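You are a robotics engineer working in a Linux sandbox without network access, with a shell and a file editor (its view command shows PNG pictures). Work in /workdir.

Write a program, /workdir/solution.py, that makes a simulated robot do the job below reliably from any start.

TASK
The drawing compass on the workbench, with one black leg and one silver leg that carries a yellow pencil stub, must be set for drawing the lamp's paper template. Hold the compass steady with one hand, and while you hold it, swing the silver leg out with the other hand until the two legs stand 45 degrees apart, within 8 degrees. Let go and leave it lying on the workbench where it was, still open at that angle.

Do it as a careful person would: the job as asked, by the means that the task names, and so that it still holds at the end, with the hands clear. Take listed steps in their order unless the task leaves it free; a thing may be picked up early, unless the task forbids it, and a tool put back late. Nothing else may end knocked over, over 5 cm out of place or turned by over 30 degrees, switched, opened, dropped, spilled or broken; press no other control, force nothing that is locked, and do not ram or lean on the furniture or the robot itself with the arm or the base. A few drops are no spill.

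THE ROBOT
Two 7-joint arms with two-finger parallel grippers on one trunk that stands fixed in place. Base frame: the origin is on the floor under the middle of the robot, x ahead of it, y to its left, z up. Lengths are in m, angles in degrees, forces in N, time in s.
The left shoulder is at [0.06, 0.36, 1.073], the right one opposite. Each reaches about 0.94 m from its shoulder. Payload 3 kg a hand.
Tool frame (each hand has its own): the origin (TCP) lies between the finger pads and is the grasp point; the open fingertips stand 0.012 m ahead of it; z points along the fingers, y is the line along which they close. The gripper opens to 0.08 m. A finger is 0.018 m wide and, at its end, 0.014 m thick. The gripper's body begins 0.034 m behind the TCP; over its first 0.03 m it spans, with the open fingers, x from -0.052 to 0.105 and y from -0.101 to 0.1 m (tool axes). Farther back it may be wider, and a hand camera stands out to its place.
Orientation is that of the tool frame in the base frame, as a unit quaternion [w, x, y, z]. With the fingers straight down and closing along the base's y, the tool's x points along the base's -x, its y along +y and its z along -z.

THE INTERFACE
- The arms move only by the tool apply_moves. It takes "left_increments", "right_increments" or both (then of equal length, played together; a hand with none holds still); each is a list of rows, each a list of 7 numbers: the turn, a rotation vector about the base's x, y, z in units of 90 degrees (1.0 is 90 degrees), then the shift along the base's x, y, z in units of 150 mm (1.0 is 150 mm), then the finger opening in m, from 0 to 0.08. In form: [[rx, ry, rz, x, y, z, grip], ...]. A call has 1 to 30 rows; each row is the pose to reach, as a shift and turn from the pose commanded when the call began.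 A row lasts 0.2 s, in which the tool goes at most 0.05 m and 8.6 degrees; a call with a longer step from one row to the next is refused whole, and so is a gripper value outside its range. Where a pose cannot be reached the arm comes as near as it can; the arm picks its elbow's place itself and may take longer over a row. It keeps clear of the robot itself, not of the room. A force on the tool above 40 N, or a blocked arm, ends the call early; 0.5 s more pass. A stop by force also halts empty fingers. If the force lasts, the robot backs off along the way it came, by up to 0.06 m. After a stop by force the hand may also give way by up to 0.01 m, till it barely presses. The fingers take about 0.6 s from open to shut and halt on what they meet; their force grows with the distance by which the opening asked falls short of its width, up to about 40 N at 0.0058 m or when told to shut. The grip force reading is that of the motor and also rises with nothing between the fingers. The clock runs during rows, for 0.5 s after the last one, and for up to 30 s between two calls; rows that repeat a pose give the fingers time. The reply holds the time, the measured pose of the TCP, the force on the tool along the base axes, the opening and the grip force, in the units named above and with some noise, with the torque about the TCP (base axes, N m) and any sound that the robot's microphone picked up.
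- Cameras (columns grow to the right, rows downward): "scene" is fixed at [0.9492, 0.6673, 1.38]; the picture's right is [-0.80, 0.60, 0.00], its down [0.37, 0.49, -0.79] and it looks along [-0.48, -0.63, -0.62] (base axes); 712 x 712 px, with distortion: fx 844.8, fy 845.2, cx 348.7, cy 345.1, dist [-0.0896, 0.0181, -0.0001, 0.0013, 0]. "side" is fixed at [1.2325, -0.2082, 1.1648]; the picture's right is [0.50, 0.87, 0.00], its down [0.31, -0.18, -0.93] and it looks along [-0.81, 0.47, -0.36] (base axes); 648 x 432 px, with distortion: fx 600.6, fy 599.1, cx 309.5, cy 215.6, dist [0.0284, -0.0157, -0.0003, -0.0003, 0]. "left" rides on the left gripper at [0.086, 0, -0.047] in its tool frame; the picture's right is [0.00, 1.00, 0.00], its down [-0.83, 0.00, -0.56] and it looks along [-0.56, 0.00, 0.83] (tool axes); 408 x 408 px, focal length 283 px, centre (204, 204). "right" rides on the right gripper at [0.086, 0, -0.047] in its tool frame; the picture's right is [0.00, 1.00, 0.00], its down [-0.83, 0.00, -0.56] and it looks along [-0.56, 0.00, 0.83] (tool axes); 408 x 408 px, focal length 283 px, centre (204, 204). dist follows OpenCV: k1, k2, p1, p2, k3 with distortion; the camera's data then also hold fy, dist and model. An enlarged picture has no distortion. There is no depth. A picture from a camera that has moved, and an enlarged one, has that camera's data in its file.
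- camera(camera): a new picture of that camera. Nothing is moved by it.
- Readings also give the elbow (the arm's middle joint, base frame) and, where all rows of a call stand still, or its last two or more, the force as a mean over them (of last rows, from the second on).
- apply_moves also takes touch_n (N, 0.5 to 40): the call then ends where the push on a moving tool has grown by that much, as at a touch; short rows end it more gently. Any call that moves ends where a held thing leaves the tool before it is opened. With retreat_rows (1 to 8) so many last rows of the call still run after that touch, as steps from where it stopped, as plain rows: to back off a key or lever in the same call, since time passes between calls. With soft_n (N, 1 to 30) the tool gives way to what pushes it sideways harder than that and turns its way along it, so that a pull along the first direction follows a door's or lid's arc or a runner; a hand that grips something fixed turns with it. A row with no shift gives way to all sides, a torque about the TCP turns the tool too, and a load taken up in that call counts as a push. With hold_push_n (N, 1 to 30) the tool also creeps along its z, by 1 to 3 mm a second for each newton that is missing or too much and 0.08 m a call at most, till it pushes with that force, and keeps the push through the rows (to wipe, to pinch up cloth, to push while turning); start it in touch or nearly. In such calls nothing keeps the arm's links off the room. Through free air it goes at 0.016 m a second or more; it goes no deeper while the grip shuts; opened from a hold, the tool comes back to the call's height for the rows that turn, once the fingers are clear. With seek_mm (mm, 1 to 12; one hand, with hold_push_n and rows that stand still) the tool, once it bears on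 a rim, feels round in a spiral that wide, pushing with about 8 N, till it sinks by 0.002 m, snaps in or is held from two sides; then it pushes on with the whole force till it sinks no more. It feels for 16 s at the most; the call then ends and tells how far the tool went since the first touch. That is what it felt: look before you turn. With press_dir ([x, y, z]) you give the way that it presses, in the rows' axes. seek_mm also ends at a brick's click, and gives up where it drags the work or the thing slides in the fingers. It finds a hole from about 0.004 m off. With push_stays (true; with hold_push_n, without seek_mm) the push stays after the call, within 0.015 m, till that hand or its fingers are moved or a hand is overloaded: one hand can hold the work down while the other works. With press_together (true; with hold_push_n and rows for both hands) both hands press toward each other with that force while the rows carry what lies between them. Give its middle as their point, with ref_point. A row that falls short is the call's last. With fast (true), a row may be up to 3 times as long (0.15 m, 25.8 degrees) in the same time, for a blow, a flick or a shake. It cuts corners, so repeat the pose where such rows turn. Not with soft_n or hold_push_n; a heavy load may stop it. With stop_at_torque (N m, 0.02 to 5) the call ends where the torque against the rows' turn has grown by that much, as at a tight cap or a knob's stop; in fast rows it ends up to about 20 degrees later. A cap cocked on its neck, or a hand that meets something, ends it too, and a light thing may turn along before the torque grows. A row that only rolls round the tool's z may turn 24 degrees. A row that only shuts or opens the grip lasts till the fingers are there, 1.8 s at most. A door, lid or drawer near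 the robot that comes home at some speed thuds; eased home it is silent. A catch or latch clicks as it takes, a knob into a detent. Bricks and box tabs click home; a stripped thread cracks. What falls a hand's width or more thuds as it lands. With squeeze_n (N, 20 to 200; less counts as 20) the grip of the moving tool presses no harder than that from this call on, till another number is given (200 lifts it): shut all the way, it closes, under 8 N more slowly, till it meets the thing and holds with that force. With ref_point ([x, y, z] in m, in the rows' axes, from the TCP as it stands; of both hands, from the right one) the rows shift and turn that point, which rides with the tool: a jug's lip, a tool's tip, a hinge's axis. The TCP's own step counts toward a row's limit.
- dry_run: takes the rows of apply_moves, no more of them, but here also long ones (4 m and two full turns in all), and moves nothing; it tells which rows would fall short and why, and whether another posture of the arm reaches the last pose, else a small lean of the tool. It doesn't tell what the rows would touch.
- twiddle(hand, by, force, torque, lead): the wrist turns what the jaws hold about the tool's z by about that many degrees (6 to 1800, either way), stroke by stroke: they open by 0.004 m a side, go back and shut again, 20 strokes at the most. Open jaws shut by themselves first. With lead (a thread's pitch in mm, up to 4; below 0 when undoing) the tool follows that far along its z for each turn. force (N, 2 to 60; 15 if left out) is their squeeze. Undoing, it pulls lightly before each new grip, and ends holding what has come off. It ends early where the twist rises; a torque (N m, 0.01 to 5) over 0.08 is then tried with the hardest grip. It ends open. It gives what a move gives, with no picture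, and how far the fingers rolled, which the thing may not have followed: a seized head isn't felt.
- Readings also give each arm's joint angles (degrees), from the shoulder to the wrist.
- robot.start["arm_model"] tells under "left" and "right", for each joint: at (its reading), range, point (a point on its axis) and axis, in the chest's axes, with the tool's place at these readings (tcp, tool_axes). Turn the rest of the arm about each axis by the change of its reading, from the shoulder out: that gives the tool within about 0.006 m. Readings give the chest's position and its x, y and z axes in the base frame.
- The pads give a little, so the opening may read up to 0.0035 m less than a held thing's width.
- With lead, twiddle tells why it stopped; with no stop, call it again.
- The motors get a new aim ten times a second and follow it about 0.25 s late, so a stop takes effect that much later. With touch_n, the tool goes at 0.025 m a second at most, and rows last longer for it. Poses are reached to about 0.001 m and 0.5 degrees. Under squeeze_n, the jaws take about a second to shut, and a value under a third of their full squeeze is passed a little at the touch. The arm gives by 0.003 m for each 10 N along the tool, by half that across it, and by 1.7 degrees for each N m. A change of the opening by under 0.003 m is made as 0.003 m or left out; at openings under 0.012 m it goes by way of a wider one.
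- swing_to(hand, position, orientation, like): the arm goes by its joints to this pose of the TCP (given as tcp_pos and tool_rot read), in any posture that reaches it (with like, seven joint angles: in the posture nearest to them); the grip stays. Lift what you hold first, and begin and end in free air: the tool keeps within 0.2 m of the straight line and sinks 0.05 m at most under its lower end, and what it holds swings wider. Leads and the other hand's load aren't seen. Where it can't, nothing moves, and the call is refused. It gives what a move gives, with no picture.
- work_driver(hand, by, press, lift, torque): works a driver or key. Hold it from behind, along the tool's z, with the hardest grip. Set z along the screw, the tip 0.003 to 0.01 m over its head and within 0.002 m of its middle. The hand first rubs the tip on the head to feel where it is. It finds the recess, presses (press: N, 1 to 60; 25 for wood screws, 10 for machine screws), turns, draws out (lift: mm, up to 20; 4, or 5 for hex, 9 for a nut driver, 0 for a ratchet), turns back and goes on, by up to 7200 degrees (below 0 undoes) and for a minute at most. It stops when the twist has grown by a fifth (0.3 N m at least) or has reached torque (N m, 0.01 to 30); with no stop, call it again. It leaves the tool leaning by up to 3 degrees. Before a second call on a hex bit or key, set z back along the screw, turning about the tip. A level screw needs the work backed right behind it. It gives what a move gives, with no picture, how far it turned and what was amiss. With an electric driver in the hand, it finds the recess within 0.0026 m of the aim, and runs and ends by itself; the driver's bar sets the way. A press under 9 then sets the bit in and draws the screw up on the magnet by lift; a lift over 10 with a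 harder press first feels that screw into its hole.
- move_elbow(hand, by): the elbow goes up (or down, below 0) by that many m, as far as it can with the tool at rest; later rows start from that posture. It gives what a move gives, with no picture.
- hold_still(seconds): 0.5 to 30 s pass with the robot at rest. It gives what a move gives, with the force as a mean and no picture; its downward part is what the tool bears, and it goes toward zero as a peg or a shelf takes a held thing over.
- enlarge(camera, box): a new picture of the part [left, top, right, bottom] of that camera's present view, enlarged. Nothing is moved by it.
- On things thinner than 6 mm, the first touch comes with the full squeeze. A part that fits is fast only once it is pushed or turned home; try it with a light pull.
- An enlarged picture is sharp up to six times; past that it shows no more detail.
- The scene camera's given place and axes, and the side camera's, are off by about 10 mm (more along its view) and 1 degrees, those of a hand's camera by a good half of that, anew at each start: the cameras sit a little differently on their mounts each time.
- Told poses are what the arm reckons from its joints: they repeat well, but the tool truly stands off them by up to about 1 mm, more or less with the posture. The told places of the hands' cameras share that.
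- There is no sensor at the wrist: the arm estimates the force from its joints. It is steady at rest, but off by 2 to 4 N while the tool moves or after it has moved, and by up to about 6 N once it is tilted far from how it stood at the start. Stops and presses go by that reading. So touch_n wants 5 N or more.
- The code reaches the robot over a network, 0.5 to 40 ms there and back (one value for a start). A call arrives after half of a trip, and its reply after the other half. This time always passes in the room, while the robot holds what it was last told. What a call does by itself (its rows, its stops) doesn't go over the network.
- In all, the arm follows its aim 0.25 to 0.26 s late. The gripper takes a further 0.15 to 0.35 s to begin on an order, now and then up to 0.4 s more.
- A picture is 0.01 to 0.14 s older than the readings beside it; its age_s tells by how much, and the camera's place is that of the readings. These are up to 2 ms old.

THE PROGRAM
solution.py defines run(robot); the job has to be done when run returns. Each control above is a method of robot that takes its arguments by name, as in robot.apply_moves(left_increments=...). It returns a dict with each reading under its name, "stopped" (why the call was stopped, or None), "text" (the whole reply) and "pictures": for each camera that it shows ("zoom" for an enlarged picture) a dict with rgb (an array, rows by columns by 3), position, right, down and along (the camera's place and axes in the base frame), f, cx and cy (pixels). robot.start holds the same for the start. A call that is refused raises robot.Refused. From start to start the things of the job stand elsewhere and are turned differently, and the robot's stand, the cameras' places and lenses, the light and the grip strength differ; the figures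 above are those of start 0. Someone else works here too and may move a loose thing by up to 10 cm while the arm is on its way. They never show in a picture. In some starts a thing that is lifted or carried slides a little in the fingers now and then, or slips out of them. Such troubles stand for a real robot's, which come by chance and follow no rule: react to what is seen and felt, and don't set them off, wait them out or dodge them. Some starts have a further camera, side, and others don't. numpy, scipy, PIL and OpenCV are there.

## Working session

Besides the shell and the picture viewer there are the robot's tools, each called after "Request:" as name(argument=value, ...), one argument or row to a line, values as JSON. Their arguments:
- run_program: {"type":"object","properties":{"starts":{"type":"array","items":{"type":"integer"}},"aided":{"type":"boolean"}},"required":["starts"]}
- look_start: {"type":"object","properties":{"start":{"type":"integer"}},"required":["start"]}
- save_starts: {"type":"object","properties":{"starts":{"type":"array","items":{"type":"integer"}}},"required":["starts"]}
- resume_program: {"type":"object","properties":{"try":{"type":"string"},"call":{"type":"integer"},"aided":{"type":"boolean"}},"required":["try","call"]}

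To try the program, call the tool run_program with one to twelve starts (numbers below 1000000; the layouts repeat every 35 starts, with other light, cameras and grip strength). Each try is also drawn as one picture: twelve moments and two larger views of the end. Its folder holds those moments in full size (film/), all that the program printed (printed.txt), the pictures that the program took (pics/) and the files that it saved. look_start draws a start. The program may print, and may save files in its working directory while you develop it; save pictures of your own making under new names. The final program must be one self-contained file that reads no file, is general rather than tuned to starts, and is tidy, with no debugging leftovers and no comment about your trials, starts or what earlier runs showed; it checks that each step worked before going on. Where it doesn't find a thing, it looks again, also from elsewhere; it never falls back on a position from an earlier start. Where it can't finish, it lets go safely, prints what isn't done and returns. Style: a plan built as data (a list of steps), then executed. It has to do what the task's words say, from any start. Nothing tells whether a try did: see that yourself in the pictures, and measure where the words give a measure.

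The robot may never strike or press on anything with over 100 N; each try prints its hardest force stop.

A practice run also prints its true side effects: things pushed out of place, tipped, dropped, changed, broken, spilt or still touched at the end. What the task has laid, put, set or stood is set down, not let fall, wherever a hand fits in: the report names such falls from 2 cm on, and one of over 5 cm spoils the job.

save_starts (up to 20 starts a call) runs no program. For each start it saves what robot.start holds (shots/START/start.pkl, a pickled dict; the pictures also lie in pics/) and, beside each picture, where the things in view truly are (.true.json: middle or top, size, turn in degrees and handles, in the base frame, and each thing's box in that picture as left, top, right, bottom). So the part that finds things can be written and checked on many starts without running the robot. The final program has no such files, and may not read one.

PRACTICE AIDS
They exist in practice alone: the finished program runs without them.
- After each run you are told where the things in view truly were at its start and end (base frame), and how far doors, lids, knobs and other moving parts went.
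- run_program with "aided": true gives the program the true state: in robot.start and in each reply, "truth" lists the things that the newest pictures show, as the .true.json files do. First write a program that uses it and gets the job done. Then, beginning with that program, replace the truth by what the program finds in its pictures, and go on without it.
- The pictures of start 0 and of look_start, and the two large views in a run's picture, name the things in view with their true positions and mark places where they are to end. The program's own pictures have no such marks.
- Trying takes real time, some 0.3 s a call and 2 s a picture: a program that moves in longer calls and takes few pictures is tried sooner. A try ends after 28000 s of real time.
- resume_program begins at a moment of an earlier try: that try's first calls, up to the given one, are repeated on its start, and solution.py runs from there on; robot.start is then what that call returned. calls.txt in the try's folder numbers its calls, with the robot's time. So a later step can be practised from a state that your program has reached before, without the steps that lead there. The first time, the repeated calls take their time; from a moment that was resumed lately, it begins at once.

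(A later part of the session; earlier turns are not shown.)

```bash
cd /workdir && cat src/a_head.py && cat src/c_plan.py && cat mk.sh && cat rs.sh
```

```text
"""Open a drawing compass to 45 degrees with two hands.

One hand pinches the stem behind the hub and holds it still; the other pinches
the pencil on the silver leg and swings it about the hinge. Where both hands
can't get at the compass as it lies, the first one slides it over the bench to
where they can, and the last one slides it back.

The work goes in rounds: look, build a list of steps, carry them out. A step
that fails ends the round with both hands clear, and the next round looks anew.
Lengths are in m, angles in degrees; poses are 4 x 4 matrices in the base frame.
"""
import copy
import itertools
from collections import namedtuple

import cv2
import numpy as np
from scipy.ndimage import distance_transform_edt, map_coordinates
from scipy.spatial.transform import Rotation

GOAL = 45.0
MM = 0.001
UP = np.array([0.0, 0.0, 1.0])
SHOULDER = {"left": np.array([0.06, 0.36, 1.073]), "right": np.array([0.06, -0.36, 1.073])}
OTHER = {"left": "right", "right": "left"}


class Setback(Exception):
    """A step didn't work out."""


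# ---------------------------------------------------------------- geometry

def shift(x=0.0, y=0.0, z=0.0):
    pose = np.eye(4)
    pose[:3, 3] = x, y, z
    return pose


def turned(rotation):
    pose = np.eye(4)
    pose[:3, :3] = rotation.as_matrix()
    return pose


def spin(axis, degrees):
    return turned(Rotation.from_euler(axis, degrees, degrees=True))


def rotation_of(pose):
    return Rotation.from_matrix(pose[:3, :3])


def moved(pose, points):
    """Points given in a pose's frame (or in those of many poses), in the outer frame."""
    return points @ pose[..., :3, :3].swapaxes(-1, -2) + pose[..., None, :3, 3]


def wrap(degrees):
    return (degrees + 180) % 360 - 180


def norm(vectors):
    return np.linalg.norm(vectors, axis=-1)


# ------------------------------------------------------------- the compass

def rod(start, end, radius, end_radius=None, sides=12):
    start, end = np.array(start, float), np.array(end, float)
    axis = (end - start) / norm(end - start)
    across = np.cross(axis, UP) if abs(axis[2]) < 0.9 else np.array([1.0, 0.0, 0.0])
    around = np.arange(sides) * 2 * np.pi / sides
    ring = np.outer(np.cos(around), across) + np.outer(np.sin(around), np.cross(axis, across))
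    return np.vstack([start + radius * ring, end + (end_radius or radius) * ring]) * MM


def bar(corners):
    return np.array([(x, y, z) for x, y in corners for z in (2.7, 9.9)]) * MM


PENCIL_SLANT = 4.9


def on_pencil(x, outward=0.0):
    """The point of the pencil's axis at x along the silver leg, in mm."""
    slope = np.tan(np.radians(PENCIL_SLANT))
    return np.array([x + outward * slope, -16.4 + slope * (x - 46) - outward, 6.0])


# Convex pieces as (part, look, corners). Each part has its origin on the bench
# under the hinge, and x along its leg; the "body" is the one with the black leg.
PIECES = [
    ("body", "dark", rod((0, 0, 0), (0, 0, 11.6), 10.6, sides=24)),
    ("body", "dark", rod((-31.6, 0, 6), (-8, 0, 6), 2.9)),
    ("body", "dark", bar([(5, 0.5), (5, 8.8), (98.6, 8.8), (98.6, 2.7), (120.6, 3.9), (120.6, 5.8)])),
    ("leg", "silver", bar([(12.5, -1), (12.5, -9), (93.8, -9.8), (93.8, -1.2)])),
    ("leg", "yellow", rod(on_pencil(47.7), on_pencil(115.2), 3.9)),
    ("leg", "wood", rod(on_pencil(115.2), on_pencil(129.2), 3.9, 0.3)),
    ("leg", "silver", rod(on_pencil(79.4), on_pencil(93.3), 5.8)),
    ("leg", "dark", rod(on_pencil(85.8), on_pencil(85.8, 12.8), 3.6)),
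]
SKELETON = {
    "body": np.linspace((-30, 0, 6), (135, 5, 6), 23) * MM,
    "leg": np.vstack([np.linspace((10, -5, 6), (90, -5, 6), 11),
                      np.linspace(on_pencil(48), on_pencil(130), 11), on_pencil(86, 12)]) * MM,
}
FEET = np.array([(0, 0, 0), on_pencil(86)]) * MM
MIDDLE = 51.5 * MM
MASSES = {"body": (0.53, (0.029, 0.002, 0.0)), "leg": (0.47, (0.067, -0.011, 0.0))}


class Compass(namedtuple("Compass", "x y z yaw angle")):
    """The hinge's place on the bench, the black leg's heading and the opening."""

    def frame(self, part):
        return shift(*self[:3]) @ spin("z", self.yaw - (self.angle if part == "leg" else 0.0))

    def points(self, points, on_leg):
        return np.where(on_leg[:, None], moved(self.frame("leg"), points), moved(self.frame("body"), points))

    def skeleton(self):
        return np.vstack([moved(self.frame(part), points) for part, points in SKELETON.items()])

    def middle(self):
        return (self.frame("body") @ (MIDDLE, 0, 0, 1))[:3]

    def balance_point(self):
        return sum(mass * self.frame(part) @ (*at, 1) for part, (mass, at) in MASSES.items())[:3]

    def slid(self, dx, dy, turn):
        """Shifted, and turned about its middle."""
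        yaw = np.radians(self.yaw + turn)
        x, y, _ = self.middle() + (dx - MIDDLE * np.cos(yaw), dy - MIDDLE * np.sin(yaw), 0)
        return self._replace(x=x, y=y, yaw=self.yaw + turn)

    def urged(self, by):
        """With the leg turned on about the pencil's front end, and pushed as many mm toward the hinge."""
        x, y, *_ = self.frame("leg") @ (-0.8 * by * MM, 1.9 * by * MM, 0, 1)
        return self._replace(x=x, y=y, angle=self.angle + by)

    def offset(self, other):
        """How far the other one's middle lies away, and by how much it is turned."""
        return norm((other.middle() - self.middle())[:2]), abs(wrap(other.yaw - self.yaw))

    def way_to(self, other, count):
        """So many stages of the motion to the other one, both ends included."""
        dx, dy, _ = other.middle() - self.middle()
        return [self.slid(t * dx, t * dy, t * wrap(other.yaw - self.yaw))
                ._replace(angle=self.angle + t * (other.angle - self.angle))
                for t in np.linspace(0, 1, count)]


# ---------------------------------------------------------- arms and grips

OPENING, NARROW = 0.024, 0.015
LIFT = 0.016
HOVER = shift(z=-0.06)
DOWN = spin("y", 180)
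ROLL_MIDDLE = {"left": -45.0, "right": 45.0}

# The hand as boxes (x from, x to, half width in y, z from, z to) in its tool frame.
HAND = np.array([
    (-9, 9, 26, -20, 12), (-11, 11, 39, -38, -20), (-24, 24, 103, -62, -34),
    (-32, 32, 105, -100, -62), (-53, -20, 19, -84, -34), (74, 112, 15, -84, -38),
    (25, 80, 10, -108, -55), (-34, 34, 96, -152, -100), (-44, 44, 44, -295, -100)]) * MM
HAND_LOW = HAND[:, [0, 2, 3]] * (1, -1, 1)
HAND_HIGH = HAND[:, [1, 2, 4]]
FINGERTIPS = np.array([(x, y, 12) for x in (-9, 9) for y in (-25, 25)]) * MM


def hand_corners():
    return np.array([list(itertools.product(*zip(low, high))) for low, high in zip(HAND_LOW, HAND_HIGH)])


def hand_edges(spacing):
    return np.vstack([np.linspace(a, b, int(norm(a - b) / spacing) + 2)
                      for corners in hand_corners() for a, b in itertools.combinations(corners, 2)
                      if np.count_nonzero(a - b) == 1])


HAND_POINTS = np.unique(hand_edges(0.018).round(5), axis=0)


def hand_gap(one, other):
    """The room between two hands at these tool poses."""
    def gap(relative):
        points = moved(relative, HAND_POINTS)[:, None]
        return norm(np.maximum(np.maximum(HAND_LOW - points, points - HAND_HIGH), 0)).min()
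    relative = np.linalg.solve(one, other)
    return min(gap(relative), gap(np.linalg.inv(relative)))


def wrist(tool):
    return tool[..., :3, 3] - 0.207 * tool[..., :3, 2]


def forearm(hand, tool):
    back = SHOULDER[hand] - wrist(tool)
    back /= norm(back)[..., None]
    return wrist(tool)[..., None, :] + np.arange(0, 0.4, 0.075)[:, None] * back[..., None, :]


def arm_gap(hand, tool, other_tool):
    """The room between the two forearms."""
    one, other = forearm(hand, tool), forearm(OTHER[hand], other_tool)
    return norm(one[..., :, None, :] - other[..., None, :, :]).min((-1, -2)) - 0.15


def shoulder_seen(hand, tool):
    """The shoulder's x, y and z from the wrist, in the tool's axes."""
    return np.einsum("...i,...ij->j...", SHOULDER[hand] - wrist(tool), tool[..., :3, :3])


def wrist_roll(hand, tool):
    """How far the last joint stands from the middle of its range."""
    x, y, _ = shoulder_seen(hand, tool)
    return wrap(np.degrees(np.arctan2(y, x)) - ROLL_MIDDLE[hand])


def spare_reach(hand, tool):
    """How much farther the arm could stretch; below 0 also where the wrist can't roll so far."""
    x, y, z = shoulder_seen(hand, tool)
    return np.where(np.abs(wrist_roll(hand, tool)) < 154, 0.719 - np.hypot(np.hypot(x, y) - 0.088, z), -1.0)


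def pinch(part, camera_out, lean, cant):
    """The tool's pose in a part's frame, with a fingertip's corner on the bench.

    The fingers straddle the stem right at the hub, or the pencil's front end just
    clear of the clamp. The hand leans out toward the free end, away from the other hand.
    """
    if part == "body":
        root = spin("z", 180) @ shift(x=9.3 * MM)
    else:
        root = shift(*on_pencil(99)[:2] * MM) @ spin("z", PENCIL_SLANT)
    tip = shift(9 * MM * np.cos(np.radians(lean)), 0, np.sin(np.radians([lean, abs(cant)])) @ (9 * MM, 25 * MM))
    return root @ tip @ spin("x", cant) @ spin("y", lean) @ spin("z", 180 * camera_out) @ DOWN @ shift(z=-12 * MM)


# A camera on the outer side would meet the bench at more lean, one on the inner
# side the other hand at less. A little cant to the side lengthens the reach, but
# only fairly upright hands hold firmly enough to bear the hinge's friction.
STYLES = [(camera_out, lean, cant) for cant in (0, -5, 5)
          for camera_out, lean in ((True, 8), (True, 14), (True, 19), (False, 31), (False, 36))]
UPRIGHT = [style for style, (camera_out, _, cant) in enumerate(STYLES) if camera_out and not cant]
PINCHES = {part: np.array([pinch(part, *style) for style in STYLES]) for part in ("body", "leg")}
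LEAN_COST = {part: weight * np.array([lean ** 2 + 80 * cant ** 2 for _, lean, cant in STYLES])
             for part, weight in (("body", 0.15), ("leg", 0.03))}
Grip = namedtuple("Grip", "hand part style")


def tool_for(grip, compass):
    return compass.frame(grip.part) @ PINCHES[grip.part][grip.style]


def as_held(grip, tool, compass):
    """Where the compass is, going by the tool that has this grip."""
    frame = tool @ np.linalg.inv(PINCHES[grip.part][grip.style])
    heading = np.degrees(np.arctan2(frame[1, 0], frame[0, 0]))
    return compass._replace(x=frame[0, 3], y=frame[1, 3], yaw=heading + compass.angle * (grip.part == "leg"))


def short_of(room, wanted, weight):
    """A cost that grows by the weight for each mm of room missing; endless with none at all."""
    return np.where(room > 0, weight * np.maximum(wanted - room, 0) / MM, np.inf)


# ---------------------------------------------------------------- planning

# Costs count like so many mm of sliding.
ANY_SLIDE, NO_FOOTING, EXTRA_ROUND = 120, 200, 500
OVERSHOOT = 6.0
Plan = namedtuple("Plan", "cost steps rest")
NO_PLAN = Plan(np.inf, None, None)


def slides(compass, span, step, most_turn, turn_step):
    """Places round a compass, nearest first, each with a measure of how far off it is."""
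    shifts = np.arange(-span, span + step / 2, step).round(4)
    turns = np.arange(-most_turn, most_turn + 1, turn_step)
    for far, move in sorted((np.hypot(dx, dy) / MM + 1.2 * abs(turn), (dx, dy, turn))
                            for dx in shifts for dy in shifts for turn in turns):
        yield far, compass.slid(*move)


def sliding(grip, start, end):
    far, turn = start.offset(end)
    return [("slide", end, grip)] if far > 3 * MM or turn > 3 else []


class Planner:
    """Picks hands, grips and places by their costs, and writes them down as steps."""

    def __init__(self, bench, compass, home, shunned):
        self.bench, self.compass, self.shunned = bench, compass, shunned
        self.home = home._replace(z=compass.z, angle=GOAL)

    def strain(self, hand, part, *stages):
        """For each style of pinching the part: the cost of doing so at all these stages."""
        worst = 0.0
        for compass in stages:
            tools = compass.frame(part) @ PINCHES[part]
            spare = np.minimum(spare_reach(hand, tools), spare_reach(hand, tools @ HOVER))
            cost = short_of(spare - 2 * MM, 12 * MM, 2)
            within = np.isfinite(cost)
            cost[within] += self.bench.crowding(moved(tools[within], HAND_POINTS))
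            worst = np.maximum(worst, cost)
        return worst

    def awkwardness(self, hand, part):
        return LEAN_COST[part] + [40 * self.shunned.count(Grip(hand, part, style)) for style in range(len(STYLES))]

    def footing(self, part, compass):
        """For each style: whether the compass lies flat and the lowest fingertip comes down on the bench."""
        tips = moved(compass.frame(part) @ PINCHES[part], FINGERTIPS)
        flat = self.bench.inside(compass.points(FEET, np.array([False, True]))).min() > 5 * MM
        return flat & ((self.bench.inside(tips) > 10 * MM) & (tips[..., 2] < compass.z + MM)).any(-1)

    def overhang(self, compass):
        """The cost of having the balance point or the hinge near the bench's edge, or beyond it."""
        inside = self.bench.inside(np.array([compass.balance_point(), compass[:3]]))
        return np.maximum((0.025, 0.008) - inside, 0) @ (6, 4) / MM

    def unrest(self, compass):
        """The cost of lying there: about to tip off, or against something."""
        return self.overhang(compass) + self.bench.crowding(compass.skeleton())

    def perch(self, compass):
        """The cost of being let go there."""
        return self.unrest(compass) if self.bench.inside(compass.balance_point()) > 0.01 else np.inf

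    def passage(self, grip, start, end):
        """The cost of the way between two stages."""
        stages = start.way_to(end, 9)
        tools = np.array([tool_for(grip, stage) for stage in stages])
        spare = spare_reach(grip.hand, tools)
        if spare.min() < min(spare[0], 0):
            return np.inf
        return self.bench.crowding(moved(tools, HAND_POINTS)).max() + max(map(self.unrest, stages)) / 3

    def homes(self):
        """Places that pass for where the compass was, with their costs."""
        return [(3 * far, place) for far, place in slides(self.home, 0.032, 0.008, 16, 8)
                if self.home.offset(place)[0] < 0.035]

    def carrying(self, grips, places):
        """One of these grips (with their costs) slides the compass to one of these places and lets go."""
        best = NO_PLAN
        for cost, place in places:
            if cost + min(grips.values()) >= best.cost:
                break
            cost += self.perch(place)
            strains = {where: self.strain(*where, place) for where in {grip[:2] for grip in grips}}
            for grip, own in grips.items():
                total = cost + own + strains[grip[:2]][grip.style]
                if total < best.cost:
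                    total += self.passage(grip, self.compass, place)
                if total < best.cost:
                    steps = [("catch", grip), ("carry", place, grip)]
                    if self.footing(grip.part, self.compass)[grip.style]:
                        steps = [("take", grip), *sliding(grip, self.compass, place)]
                    best = Plan(total, [*steps, ("leave", grip.hand)], place)
        return best

    def moving(self, places):
        """Either hand takes the compass to one of these places."""
        grips = {}
        for hand, part in itertools.product(SHOULDER, PINCHES):
            costs = self.strain(hand, part, self.compass) + self.awkwardness(hand, part)
            for style, footing in enumerate(self.footing(part, self.compass)):
                grips[Grip(hand, part, style)] = costs[style] + NO_FOOTING * (not footing)
        return self.carrying(grips, places)

    def fetching(self):
        """Either hand brings the compass to where it lies well on the bench, in easy reach of an upright hand."""
        def handy(place):
            return self.bench.inside(place.skeleton()).min() > 0.015 and any(
                ((self.strain(hand, part, place) < 10) & self.footing(part, place))[UPRIGHT].any()
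                for hand, part in itertools.product(SHOULDER, PINCHES))

        places = ((far, place) for far, place in slides(self.compass, 0.2, 0.02, 90, 10) if far > 15 and handy(place))
        return self.moving(places)._replace(rest=None)

    def stowing(self, grips):
        """Steps by which hands that hold the compass get rid of it where it can't fall."""
        plan = NO_PLAN
        if self.overhang(self.compass):
            plan = self.carrying(dict.fromkeys(grips, 0), ((far / 2, place) for far, place
                                                           in slides(self.compass, 0.06, 0.015, 90, 15)))
        (_, keeper), *steps = plan.steps or [("take", grips[0]), ("leave", grips[0].hand)]
        return [("leave", grip.hand) for grip in grips if grip != keeper] + steps

    def haven(self, grips):
        """Where the compass could fall as it lies: the place in reach of all these grips where it lies best."""
        least, best = np.inf, None
        if np.isinf(self.perch(self.compass)):
            for far, place in slides(self.compass, 0.06, 0.01, 45, 5):
                cost = far / 2 + self.perch(place)
                for grip in grips:
                    if cost < least:
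                        cost += self.strain(grip.hand, grip.part, place)[grip.style]
                    if cost < least:
                        cost += self.passage(grip, self.compass, place)
                if cost < least:
                    least, best = cost, place
        return best

    def pairing(self, opened):
        """The cost of each style of holding the stem beside each style of holding the pencil."""
        room = np.zeros((len(STYLES),) * 2)
        heights = (shift(), shift()), (shift(), HOVER), (HOVER, shift())
        for stem, pencil in itertools.product(UPRIGHT, UPRIGHT):
            room[stem, pencil] = min(hand_gap(stage.frame("body") @ PINCHES["body"][stem] @ a,
                                              stage.frame("leg") @ PINCHES["leg"][pencil] @ b)
                                     for stage in (self.compass, opened) for a, b in heights)
        return short_of(room - 20 * MM, 8 * MM, 8)

    def crew(self, holder, pairing):
        """With this hand on the stem, for each pair of styles: what it costs wherever the work is done,
        who grips first and who takes the compass back (0 holder, 1 mover, 2 an extra round), and where to."""
        homes, costs = self.homes(), pairing
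        fetch, back, rests = [], [], []
        for hand, part, shape in ((holder, "body", (-1, 1)), (OTHER[holder], "leg", (1, -1))):
            ends = np.array([cost + self.perch(place) + self.strain(hand, part, place) for cost, place in homes])
            rests.append([homes[i][1] for i in ends.argmin(0)])
            back.append(ends.min(0).reshape(shape) + 10 * (part == "leg"))
            start = np.where(self.footing(part, self.compass), self.strain(hand, part, self.compass), np.inf)
            fetch.append(start.reshape(shape) + 10 * (part == "leg"))
            costs = costs + self.awkwardness(hand, part).reshape(shape)
        fetch, back = np.array(np.broadcast_arrays(*fetch)), np.array(np.broadcast_arrays(*back, EXTRA_ROUND))
        return holder, costs + fetch.min(0) + back.min(0), fetch.argmin(0), back.argmin(0), rests

    def job_at(self, work, grips, first, last, rests):
        """The plan for opening the compass at this place, with the cost of its passages."""
        now, done = self.compass, work._replace(angle=GOAL)
        cost = self.passage(grips[1], work, done)
        if last == 2:
            cost, ending, rest = cost + self.perch(done), [("leave", grip.hand) for grip in grips[::-1]], None
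        else:
            grip, rest = grips[last], rests[last][grips[last].style]
            cost += self.passage(grip, done, rest)
            ending = [("leave", OTHER[grip.hand]), *sliding(grip, done, rest), ("leave", grip.hand)]
        return Plan(cost + self.passage(grips[first], now, work),
                    [("take", grips[first]), *sliding(grips[first], now, work),
                     ("take", grips[1 - first]), ("swing", grips[1]), ("secure", *grips), *ending], rest)

    def opening(self):
        """The best plan for setting the angle."""
        swung = GOAL + np.copysign(OVERSHOOT, GOAL - self.compass.angle)
        pairing = self.pairing(self.compass._replace(angle=swung))
        crews = [self.crew(holder, pairing) for holder in SHOULDER]
        least = min(crew[1].min() for crew in crews)
        best = NO_PLAN
        for far, work in slides(self.compass, 0.24, 0.02, 100, 10):
            far += ANY_SLIDE * (far > 0)
            if far + least >= best.cost:
                break
            opened = work._replace(angle=swung)
            for holder, costs, first, last, rests in crews:
                costs = far + costs + self.strain(holder, "body", work)[:, None]
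                if costs.min() >= best.cost:
                    continue
                costs += self.strain(OTHER[holder], "leg", work, opened)
                if costs.min() >= best.cost:
                    continue
                stems = (work.frame("body") @ PINCHES["body"])[:, None]
                for stage in (work, opened):
                    costs += short_of(arm_gap(holder, stems, stage.frame("leg") @ PINCHES["leg"]) - 28 * MM, 30 * MM, 1)
                styles = np.unravel_index(costs.argmin(), costs.shape)
                if costs[styles] < best.cost:
                    grips = Grip(holder, "body", styles[0]), Grip(OTHER[holder], "leg", styles[1])
                    plan = self.job_at(work, grips, first[styles], last[styles], rests)
                    if plan.cost + costs[styles] < best.cost:
                        best = plan._replace(cost=plan.cost + costs[styles])
        return best
cd /workdir/src; cat a_head.py b_vision.py c_plan.py d_job.py > ../core.py
if [ "$1" = final ]; then cp ../core.py ../solution.py; else cat ../core.py z_dev.py > ../solution.py; fi
for d in /workdir/runs/$1; do echo "== $(basename $d)"; grep -E "${2:-.}" $d/dev.txt | cut -c1-${3:-200}; done
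```

```bash
cd /workdir && cat src/z_dev.py && cat src/y_perturb.py && ls runs | tail -30 && cat runs/035_start604/dev.txt | cut -c1-220 | head -120
```

```text
# ======== development wrapper
import pickle as _pk, time as _tm
_LOG=[]; _T={}; _OUT=[]
_print=print
def print(*a):
    s=' '.join(map(str,a)); _OUT.append(s)
    if s.startswith(('Setback','Done','Not done','cpu','   TEXT')): _print(s[:150])
def _truth():
    if 'compass leg' not in _T: return None
    l=_T['compass leg']; return Compass(l['pivot'][0],l['pivot'][1],0.78,_T['drawing compass']['yaw'],l['now'])
def _err(c):
    t=_truth()
    if t is None or c is None: return None
    d=np.linalg.solve(t.frame('body'),c.frame('body'))[:3,3]*1e3
    return np.round([*d,wrap(c.yaw-t.yaw),c.angle-t.angle],1).tolist()
class _R:
    def __init__(s,r): s._r=r; s.start=r.start; s.Refused=r.Refused; s._note('start',r.start)
    def _note(s,n,r):
        for t in r.get('truth',[]) or []: _T[t['name']]=t
        for k,p in (r.get('pictures') or {}).items():
            if n!='start': _LOG.append(('pic',k,p,_truth()))
    def __getattr__(s,n):
        f=getattr(s._r,n)
        def g(**k):
            r=f(**k); s._note(n,r)
            if n=='dry_run' and 'short' in r['text']: print('   dry:',r['text'][:300])
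            if n=='apply_moves':
                if r['stopped'] and k.get('touch_n')!=5: print('   stopped:',r['stopped'])
                if 'ound' in r['text'] or 'hud' in r['text']: print('   TEXT',[l for l in r['text'].split('\n') if 'ound' in l or 'hud' in l])
            return r
        return g
def _g(x):
    if isinstance(x,Grip): return f"{x.hand[0]}:{x.part}:{'out' if STYLES[x.style][0] else 'in'}{STYLES[x.style][1]}{'c%d'%STYLES[x.style][2] if STYLES[x.style][2] else ''}"
    if isinstance(x,Compass): return '(%.3f %.3f %.0f %.0f)'%(*x.middle()[:2],x.yaw,x.angle)
    return str(x)
def _wrap(cls,name,after):
    f=getattr(cls,name)
    def g(self,*a,**k):
        r=f(self,*a,**k); after(self,r,*a); return r
    setattr(cls,name,g)
def _state(j):
    r=j.arms.reading
    return f"t={r['clock']} w={r['left_gripper_width']},{r['right_gripper_width']} g={r['left_grasp_force']},{r['right_grasp_force']} Mz={r['left_moment'][2]},{r['right_moment'][2]} true={_g(_truth())} err={_err(j.compass)}"
_wrap(Job,'lead',lambda j,r,g,st,lim:(lim>15 or len(st)==1) and print('    lead',round(j.compass.angle,1),_state(j)))
for _n in ('take','catch','slide','carry','leave','secure'): _wrap(Job,_n,lambda j,r,*a,_n=_n:print(' ',_n,*map(_g,a),_state(j)))
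_wrap(Job,'survey',lambda j,r:print('survey',_g(j.compass),'err',_err(j.compass),'edge',np.round(j.bench.edge[0],3),np.round(j.bench.inward[1],2),'inside',round(j.bench.inside(j.compass.balance_point()),3),'things',len(j.bench.things),'t',j.arms.reading['clock']))
_wrap(Job,'plan',lambda j,r:print('plan',[(s[0],*map(_g,s[1:])) for s in r]))
_wrap(Job,'retreat',lambda j,r:print('retreat',[(s[0],*map(_g,s[1:])) for s in r]))
_wrap(Arms,'jaws',lambda a,r,h,o:o==0 and print('    shut',a.width(h)))
_wrap(Job,'feel_bench',lambda j,r,g:print('    feel',round(r*1e3,1)))
_wrap(Arms,'look',lambda a,r,h:_LOG.append(('look',h,a.tool(h),a.tool(OTHER[h]),a.width(h),a.mounts[h].error.copy())))
_fit=fit
def fit(views,guess,doubt,*a):
    r=_fit(views,guess,doubt,*a); doubt[0]<0.05 and _LOG.append(('fit',len(views),tuple(guess),doubt,r[0],tuple(r[1])))
    if doubt[0]<0.05: print('    fit',len(views),'score',round(r[0],2),'guess',_err(guess),'->',_err(r[1]) or _g(r[1]))
    return r
_find=find
def find(views,*a):
    r=_find(views,*a); print('    find',len(views),round(r[0],2),_err(r[1])); return r
_run=run
def run(robot):
    try: _run(_R(robot))
    finally:
        _pk.dump([tuple(tuple(y) if isinstance(y,Compass) else y for y in x) for x in _LOG],open('log.pkl','wb')); print('cpu',round(_tm.process_time())); open('dev.txt','w').write('\n'.join(_OUT)+'\n')
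_sv=Job.survey
def _survey(j):
    _sv(j)
    if not hasattr(j,'_p') and j.compass.middle()[0]<0.8:
        j._p=1; d=[(0.05,-0.06,0),(0.012,0.01,0),(0.0,0.025,8),(-0.02,0.0,-6),(0.006,-0.006,3)][int(abs(_truth().yaw))%5]
        j.compass=j.home=j.rest=j.compass.slid(*d); print('PERTURB',d,_err(j.compass))
Job.survey=_survey
032_start611
033_start612
033_start613
033_start614
033_start615
033_start616
033_start617
033_start618
033_start619
033_start620
033_start621
033_start622
033_start623
034_start624
034_start625
034_start626
034_start627
034_start628
034_start629
034_start630
034_start631
034_start632
034_start633
034_start634
034_start635
035_start604
035_start612
035_start614
035_start620
035_start622
    find 1 0.69 [22.4, -18.4, 33.6, -0.3, -0.6]
    find 3 0.53 [9.6, 0.9, -1.1, 0.2, 0.9]
    fit 1 score 0.83 guess [9.6, 0.9, -1.1, 0.2, 0.9] -> [5.6, -1.0, 4.6, 1.2, 1.5]
survey (0.878 0.073 322 13) err [7.6, -0.0, 1.7, 0.7, 1.2] edge 0.67 0.0 inside 0.196 things 10550 t 38.6
plan [('take', 'l:body:out14'), ('slide', '(0.818 0.073 272 13)', 'l:body:out14'), ('take', 'r:leg:out19'), ('swing', 'r:leg:out19'), ('secure', 'l:body:out14', 'r:leg:out19'), ('leave', 'right'), ('slide', '(0.878 0.073
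    fit 1 score 0.44 guess [7.6, -0.0, 1.7, 0.7, 1.2] -> [1.0, -0.4, 1.7, -0.1, 0.0]
    feel -1.2
    fit 1 score 0.4 guess [1.0, -0.4, 0.6, -0.1, 0.0] -> [2.1, -0.4, 0.6, -0.1, -0.2]
    shut 0.0054
  take l:body:out14 t=55.3 w=0.0054,0.0244 g=27.8,0.0 Mz=-0.04,0.01 true=(0.877 0.074 -39 12) err=[-4.3, -0.4, 0.6, -0.1, -0.2]
  slide (0.818 0.073 272 13) l:body:out14 t=61.3 w=0.0054,0.0244 g=28.2,0.1 Mz=-0.01,0.04 true=(0.819 0.070 -88 12) err=[-3.8, -0.1, 0.6, -0.3, -0.2]
    fit 1 score 0.84 guess [-4.8, -0.1, 0.6, -0.3, -0.2] -> [-0.4, -2.6, 0.6, 1.3, -0.2]
    feel -0.3
    shut 0.0062
  take r:leg:out19 t=77.8 w=0.0054,0.0062 g=28.6,28.3 Mz=0.01,-0.31 true=(0.819 0.069 -88 12) err=[-0.4, -2.6, 0.6, 1.3, -0.2]
    lead 23.8 t=80.0 w=0.0066,0.0066 g=28.0,27.4 Mz=-0.39,0.6 true=(0.811 0.073 -94 12) err=[2.3, 7.7, 0.6, 7.3, 11.7]
    lead 35.8 t=82.2 w=0.0084,0.0086 g=27.9,28.1 Mz=-0.45,0.63 true=(0.805 0.076 -100 12) err=[4.2, 17.8, 0.6, 13.3, 23.6]
    lead 13.9 t=84.3 w=0.0056,0.006 g=28.3,28.3 Mz=-0.14,-0.11 true=(0.817 0.069 -89 12) err=[-0.3, -1.6, 0.6, 2.3, 1.6]
Setback: the hold on the stem gives too much.
retreat [('leave', 'right'), ('leave', 'left')]
  leave right t=94.1 w=0.0054,0.024 g=28.0,0.1 Mz=0.04,0.0 true=(0.819 0.070 -88 12) err=[-3.6, -0.5, 0.6, -0.1, 1.6]
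  leave left t=103.3 w=0.0244,0.024 g=0.1,0.1 Mz=0.12,-0.08 true=(0.818 0.070 -88 12) err=[-3.6, 0.5, 0.6, -0.1, 1.6]
    find 3 0.82 [5.8, 4.7, 2.1, -0.2, 0.1]
    fit 1 score 0.97 guess [5.8, 4.7, 2.1, -0.2, 0.1] -> [5.4, 4.9, 2.2, -0.3, 0.3]
survey (0.823 0.064 272 12) err [5.6, 4.8, 2.2, -0.3, 0.2] edge 0.642 0.0 inside 0.169 things 10147 t 118.5
plan [('take', 'l:body:out19'), ('take', 'r:leg:out14'), ('swing', 'r:leg:out14'), ('secure', 'l:body:out19', 'r:leg:out14'), ('leave', 'right'), ('slide', '(0.878 0.073 322 45)', 'l:body:out19'), ('leave', 'left')]
    fit 1 score 0.48 guess [5.6, 4.8, 2.2, -0.3, 0.2] -> [2.3, 0.3, 2.2, 0.1, 0.4]
    feel -1.6
    fit 1 score 0.42 guess [2.3, 0.3, 0.5, 0.1, 0.4] -> [4.2, 0.2, 0.5, 0.3, 0.7]
    shut 0.0054
  take l:body:out19 t=135.4 w=0.0054,0.024 g=27.8,0.1 Mz=-0.15,0.07 true=(0.818 0.060 -88 12) err=[-5.8, 0.6, 0.5, 0.3, 0.7]
    fit 1 score 0.85 guess [-5.8, 0.6, 0.5, 0.3, 0.7] -> [1.4, -2.2, 0.5, 0.9, -0.4]
    feel -0.4
    shut 0.006
  take r:leg:out14 t=152.0 w=0.0054,0.006 g=28.1,27.5 Mz=0.02,-0.14 true=(0.818 0.060 -88 12) err=[1.4, -2.2, 0.5, 0.9, -0.2]
    lead 23.9 t=154.2 w=0.0064,0.0068 g=27.9,28.3 Mz=-0.49,0.61 true=(0.810 0.063 -94 12) err=[3.1, 8.3, 0.5, 6.9, 11.7]
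    lead 35.2 t=156.3 w=0.008,0.0086 g=27.9,28.1 Mz=-0.5,0.56 true=(0.804 0.066 -100 12) err=[5.2, 17.0, 0.5, 12.9, 22.9]
    lead 15.7 t=158.5 w=0.0056,0.006 g=28.0,28.3 Mz=-0.15,0.13 true=(0.815 0.059 -90 12) err=[1.5, -1.2, 0.5, 2.9, 3.3]
Setback: the hold on the stem gives too much.
retreat [('leave', 'right'), ('leave', 'left')]
  leave right t=167.8 w=0.0054,0.024 g=27.8,0.0 Mz=0.01,0.0 true=(0.818 0.061 -88 12) err=[-4.7, -0.5, 0.5, -0.2, 3.3]
  leave left t=177.5 w=0.0244,0.024 g=0.0,0.1 Mz=0.06,0.06 true=(0.818 0.061 -88 12) err=[-4.7, -0.5, 0.5, -0.2, 3.3]
    find 3 0.82 [5.8, 3.7, 2.8, -0.1, -0.0]
    fit 1 score 0.97 guess [5.8, 3.7, 2.8, -0.1, -0.0] -> [5.3, 4.1, 2.4, -0.3, 0.2]
survey (0.822 0.055 272 13) err [5.5, 3.9, 2.6, -0.2, 0.1] edge 0.642 0.0 inside 0.169 things 10121 t 194.3
plan [('take', 'l:body:out19'), ('take', 'r:leg:out14'), ('swing', 'r:leg:out14'), ('secure', 'l:body:out19', 'r:leg:out14'), ('leave', 'right'), ('slide', '(0.878 0.073 322 45)', 'l:body:out19'), ('leave', 'left')]
    fit 1 score 0.49 guess [5.5, 3.9, 2.6, -0.2, 0.1] -> [1.0, -0.0, 2.6, 0.0, 0.1]
    feel -2.1
    fit 1 score 0.4 guess [1.0, -0.0, 0.5, 0.0, 0.1] -> [3.6, -0.2, 0.5, 0.3, 0.4]
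    shut 0.0054
  take l:body:out19 t=211.5 w=0.0054,0.024 g=27.2,0.1 Mz=-0.01,-0.05 true=(0.818 0.054 -88 12) err=[-3.4, 0.1, 0.5, 0.3, 0.4]
    fit 1 score 0.84 guess [-3.4, 0.1, 0.5, 0.3, 0.4] -> [1.0, -2.2, 0.5, 1.1, -0.4]
    feel -0.2
    shut 0.006
  take r:leg:out14 t=227.9 w=0.0054,0.006 g=28.0,28.6 Mz=0.04,0.02 true=(0.818 0.054 -88 12) err=[1.0, -2.2, 0.5, 1.1, -0.3]
    lead 24.0 t=230.1 w=0.0064,0.0068 g=28.3,27.6 Mz=-0.59,0.54 true=(0.810 0.057 -94 12) err=[2.7, 8.3, 0.5, 7.1, 11.7]
    lead 35.3 t=232.3 w=0.008,0.0084 g=28.3,27.5 Mz=-0.53,0.5 true=(0.804 0.060 -100 12) err=[4.8, 17.0, 0.5, 13.1, 22.9]
    lead 15.8 t=234.5 w=0.0054,0.006 g=28.2,27.8 Mz=-0.24,0.12 true=(0.815 0.053 -90 12) err=[1.1, -1.1, 0.5, 3.1, 3.3]
Setback: the hold on the stem gives too much.
retreat [('leave', 'right'), ('leave', 'left')]
  leave right t=243.6 w=0.0052,0.024 g=27.9,0.1 Mz=0.03,-0.01 true=(0.818 0.055 -88 12) err=[-1.4, -0.4, 0.5, -0.1, 3.3]
  leave left t=253.3 w=0.0244,0.024 g=0.1,0.1 Mz=-0.1,-0.1 true=(0.817 0.055 -88 12) err=[-1.3, 0.6, 0.5, -0.1, 3.3]
    find 3 0.82 [5.5, 5.3, 1.4, 0.1, 0.1]
    fit 1 score 0.97 guess [5.5, 5.3, 1.4, 0.1, 0.1] -> [5.0, 5.2, 2.2, -0.1, 0.3]
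survey (0.822 0.049 272 13) err [5.2, 5.2, 1.8, -0.0, 0.2] edge 0.645 0.0 inside 0.166 things 10297 t 269.9
plan [('take', 'l:body:out19'), ('take', 'r:leg:out14'), ('swing', 'r:leg:out14'), ('secure', 'l:body:out19', 'r:leg:out14'), ('leave', 'right'), ('slide', '(0.878 0.073 322 45)', 'l:body:out19'), ('leave', 'left')]
    fit 1 score 0.49 guess [5.2, 5.2, 1.8, -0.0, 0.2] -> [1.5, 0.6, 1.8, 0.4, 0.2]
    feel -1.3
    fit 1 score 0.41 guess [1.5, 0.6, 0.5, 0.4, 0.2] -> [3.0, 0.5, 0.5, 0.5, 0.6]
    shut 0.0054
  take l:body:out19 t=286.9 w=0.0054,0.024 g=27.9,0.1 Mz=0.0,0.11 true=(0.817 0.046 -88 12) err=[-6.0, 0.8, 0.5, 0.5, 0.6]
    fit 1 score 0.93 guess [-5.0, 0.8, 0.5, 0.5, 0.6] -> [2.1, -2.5, 0.5, 0.9, -0.4]
    feel -0.2
    shut 0.006
  take r:leg:out14 t=303.1 w=0.0054,0.006 g=28.0,28.0 Mz=0.02,-0.08 true=(0.817 0.047 -88 13) err=[2.1, -2.5, 0.5, 0.9, -0.5]
    lead 24.1 t=305.2 w=0.0062,0.0068 g=28.2,27.7 Mz=-0.57,0.6 true=(0.809 0.050 -94 13) err=[3.8, 8.1, 0.5, 6.9, 11.5]
    lead 34.5 t=307.4 w=0.008,0.008 g=28.3,28.1 Mz=-0.56,0.59 true=(0.803 0.052 -100 13) err=[5.2, 15.0, 0.5, 12.9, 21.8]
    lead 15.9 t=309.6 w=0.0056,0.006 g=27.9,28.1 Mz=-0.33,0.03 true=(0.814 0.045 -90 13) err=[1.2, -1.4, 0.5, 2.9, 3.1]
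Setback: the hold on the stem gives too much.
retreat [('leave', 'right'), ('leave', 'left')]
  leave right t=319.0 w=0.0052,0.0238 g=28.3,0.1 Mz=-0.09,0.08 true=(0.817 0.047 -88 13) err=[-4.7, -0.3, 0.5, 0.0, 3.1]
  leave left t=328.6 w=0.0244,0.0238 g=0.0,0.0 Mz=-0.16,0.04 true=(0.817 0.047 -88 13) err=[-4.7, -0.3, 0.5, 0.0, 3.1]
    find 3 0.81 [5.7, 4.1, 2.1, -0.0, 0.1]
    fit 1 score 0.97 guess [5.7, 4.1, 2.1, -0.0, 0.1] -> [5.2, 4.0, 2.5, -0.2, 0.2]
survey (0.821 0.041 272 13) err [5.5, 4.1, 2.3, -0.1, 0.1] edge 0.644 0.0 inside 0.166 things 10600 t 343.9
plan [('take', 'l:body:out14'), ('slide', '(0.801 0.041 272 13)', 'l:body:out14'), ('take', 'r:leg:out19'), ('swing', 'r:leg:out19'), ('secure', 'l:body:out14', 'r:leg:out19'), ('leave', 'right'), ('slide', '(0.878 0.073
    fit 1 score 0.53 guess [5.5, 4.1, 2.3, -0.1, 0.1] -> [1.2, -0.4, 2.3, 0.2, 0.8]
    feel -1.6
    fit 1 score 0.47 guess [1.2, -0.4, 0.7, 0.2, 0.8] -> [2.8, -0.5, 0.7, 0.3, 1.3]
    shut 0.0054
  take l:body:out14 t=360.7 w=0.0054,0.0238 g=27.7,0.2 Mz=0.08,0.05 true=(0.817 0.039 -88 13) err=[-5.2, -0.2, 0.7, 0.3, 1.3]
  slide (0.801 0.041 272 13) l:body:out14 t=362.1 w=0.0054,0.0238 g=27.4,0.1 Mz=-0.08,0.06 true=(0.801 0.036 -88 13) err=[-5.7, 0.4, 0.7, -0.1, 1.3]
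    fit 1 score 0.86 guess [-5.7, 0.4, 0.7, -0.1, 1.3] -> [0.9, -3.0, 0.7, 0.8, -0.3]
    feel -0.3
    shut 0.006
  take r:leg:out19 t=379.1 w=0.0054,0.006 g=28.2,27.9 Mz=0.01,-0.11 true=(0.801 0.036 -88 13) err=[0.9, -3.0, 0.7, 0.8, -0.1]
    lead 24.5 t=381.3 w=0.0066,0.0066 g=28.2,28.3 Mz=-0.48,0.51 true=(0.793 0.039 -95 13) err=[2.7, 7.5, 0.7, 7.8, 11.8]
    lead 36.5 t=383.5 w=0.0084,0.0086 g=28.2,27.4 Mz=-0.53,0.52 true=(0.786 0.043 -101 13) err=[5.6, 17.9, 0.7, 13.8, 23.7]
    lead 14.6 t=385.6 w=0.0054,0.006 g=27.7,28.0 Mz=-0.21,-0.01 true=(0.799 0.036 -89 13) err=[1.0, -2.0, 0.7, 1.8, 1.7]
Setback: the hold on the stem gives too much.
retreat [('leave', 'right'), ('leave', 'left')]
  leave right t=395.2 w=0.0054,0.024 g=27.4,0.0 Mz=-0.13,-0.02 true=(0.800 0.036 -88 13) err=[-4.6, 0.2, 0.7, -0.5, 1.7]
  leave left t=404.6 w=0.0244,0.024 g=0.0,0.0 Mz=-0.11,0.02 true=(0.800 0.037 -88 13) err=[-3.6, 0.2, 0.7, -0.5, 1.7]
    find 3 0.82 [6.9, 5.2, 0.9, -0.6, 0.2]
    fit 1 score 0.98 guess [6.9, 5.2, 0.9, -0.6, 0.2] -> [5.9, 4.8, 2.2, -0.7, 0.2]
survey (0.804 0.030 271 13) err [6.4, 5.0, 1.6, -0.7, 0.2] edge 0.627 -0.05 inside 0.166 things 10169 t 419.9
plan [('take', 'l:body:out14'), ('take', 'r:leg:out19'), ('swing', 'r:leg:out19'), ('secure', 'l:body:out14', 'r:leg:out19'), ('leave', 'right'), ('slide', '(0.878 0.073 322 45)', 'l:body:out14'), ('leave', 'left')]
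    fit 1 score 0.53 guess [6.4, 5.0, 1.6, -0.7, 0.2] -> [2.6, 0.2, 1.6, -0.4, 0.7]
    feel -1.0
    fit 1 score 0.49 guess [2.6, 0.2, 0.6, -0.4, 0.7] -> [3.6, 0.2, 0.6, -0.3, 1.1]
    shut 0.0054
  take l:body:out14 t=436.2 w=0.0054,0.024 g=28.0,0.0 Mz=0.02,0.08 true=(0.800 0.032 -88 13) err=[-1.4, 0.3, 0.6, -0.3, 1.1]
    fit 1 score 0.85 guess [-1.4, 0.3, 0.6, -0.3, 1.1] -> [2.2, -2.5, 0.6, 0.8, -0.4]
    feel -0.4
    shut 0.006
  take r:leg:out19 t=452.8 w=0.0054,0.006 g=27.6,28.0 Mz=-0.06,-0.11 true=(0.800 0.032 -88 13) err=[2.2, -2.5, 0.6, 0.8, -0.4]
    lead 24.5 t=455.0 w=0.0066,0.0064 g=28.1,28.0 Mz=-0.66,0.64 true=(0.792 0.034 -94 13) err=[3.0, 8.0, 0.6, 6.8, 11.5]
    lead 36.5 t=457.2 w=0.008,0.0082 g=28.1,28.1 Mz=-0.54,0.56 true=(0.789 0.037 -98 15) err=[5.8, 17.0, 0.6, 10.8, 21.2]
    lead 16.4 t=459.3 w=0.0052,0.0058 g=28.0,28.0 Mz=0.04,0.07 true=(0.799 0.032 -88 15) err=[2.2, -1.5, 0.6, 0.8, 1.0]
Setback: the hold on the stem gives too much.
```

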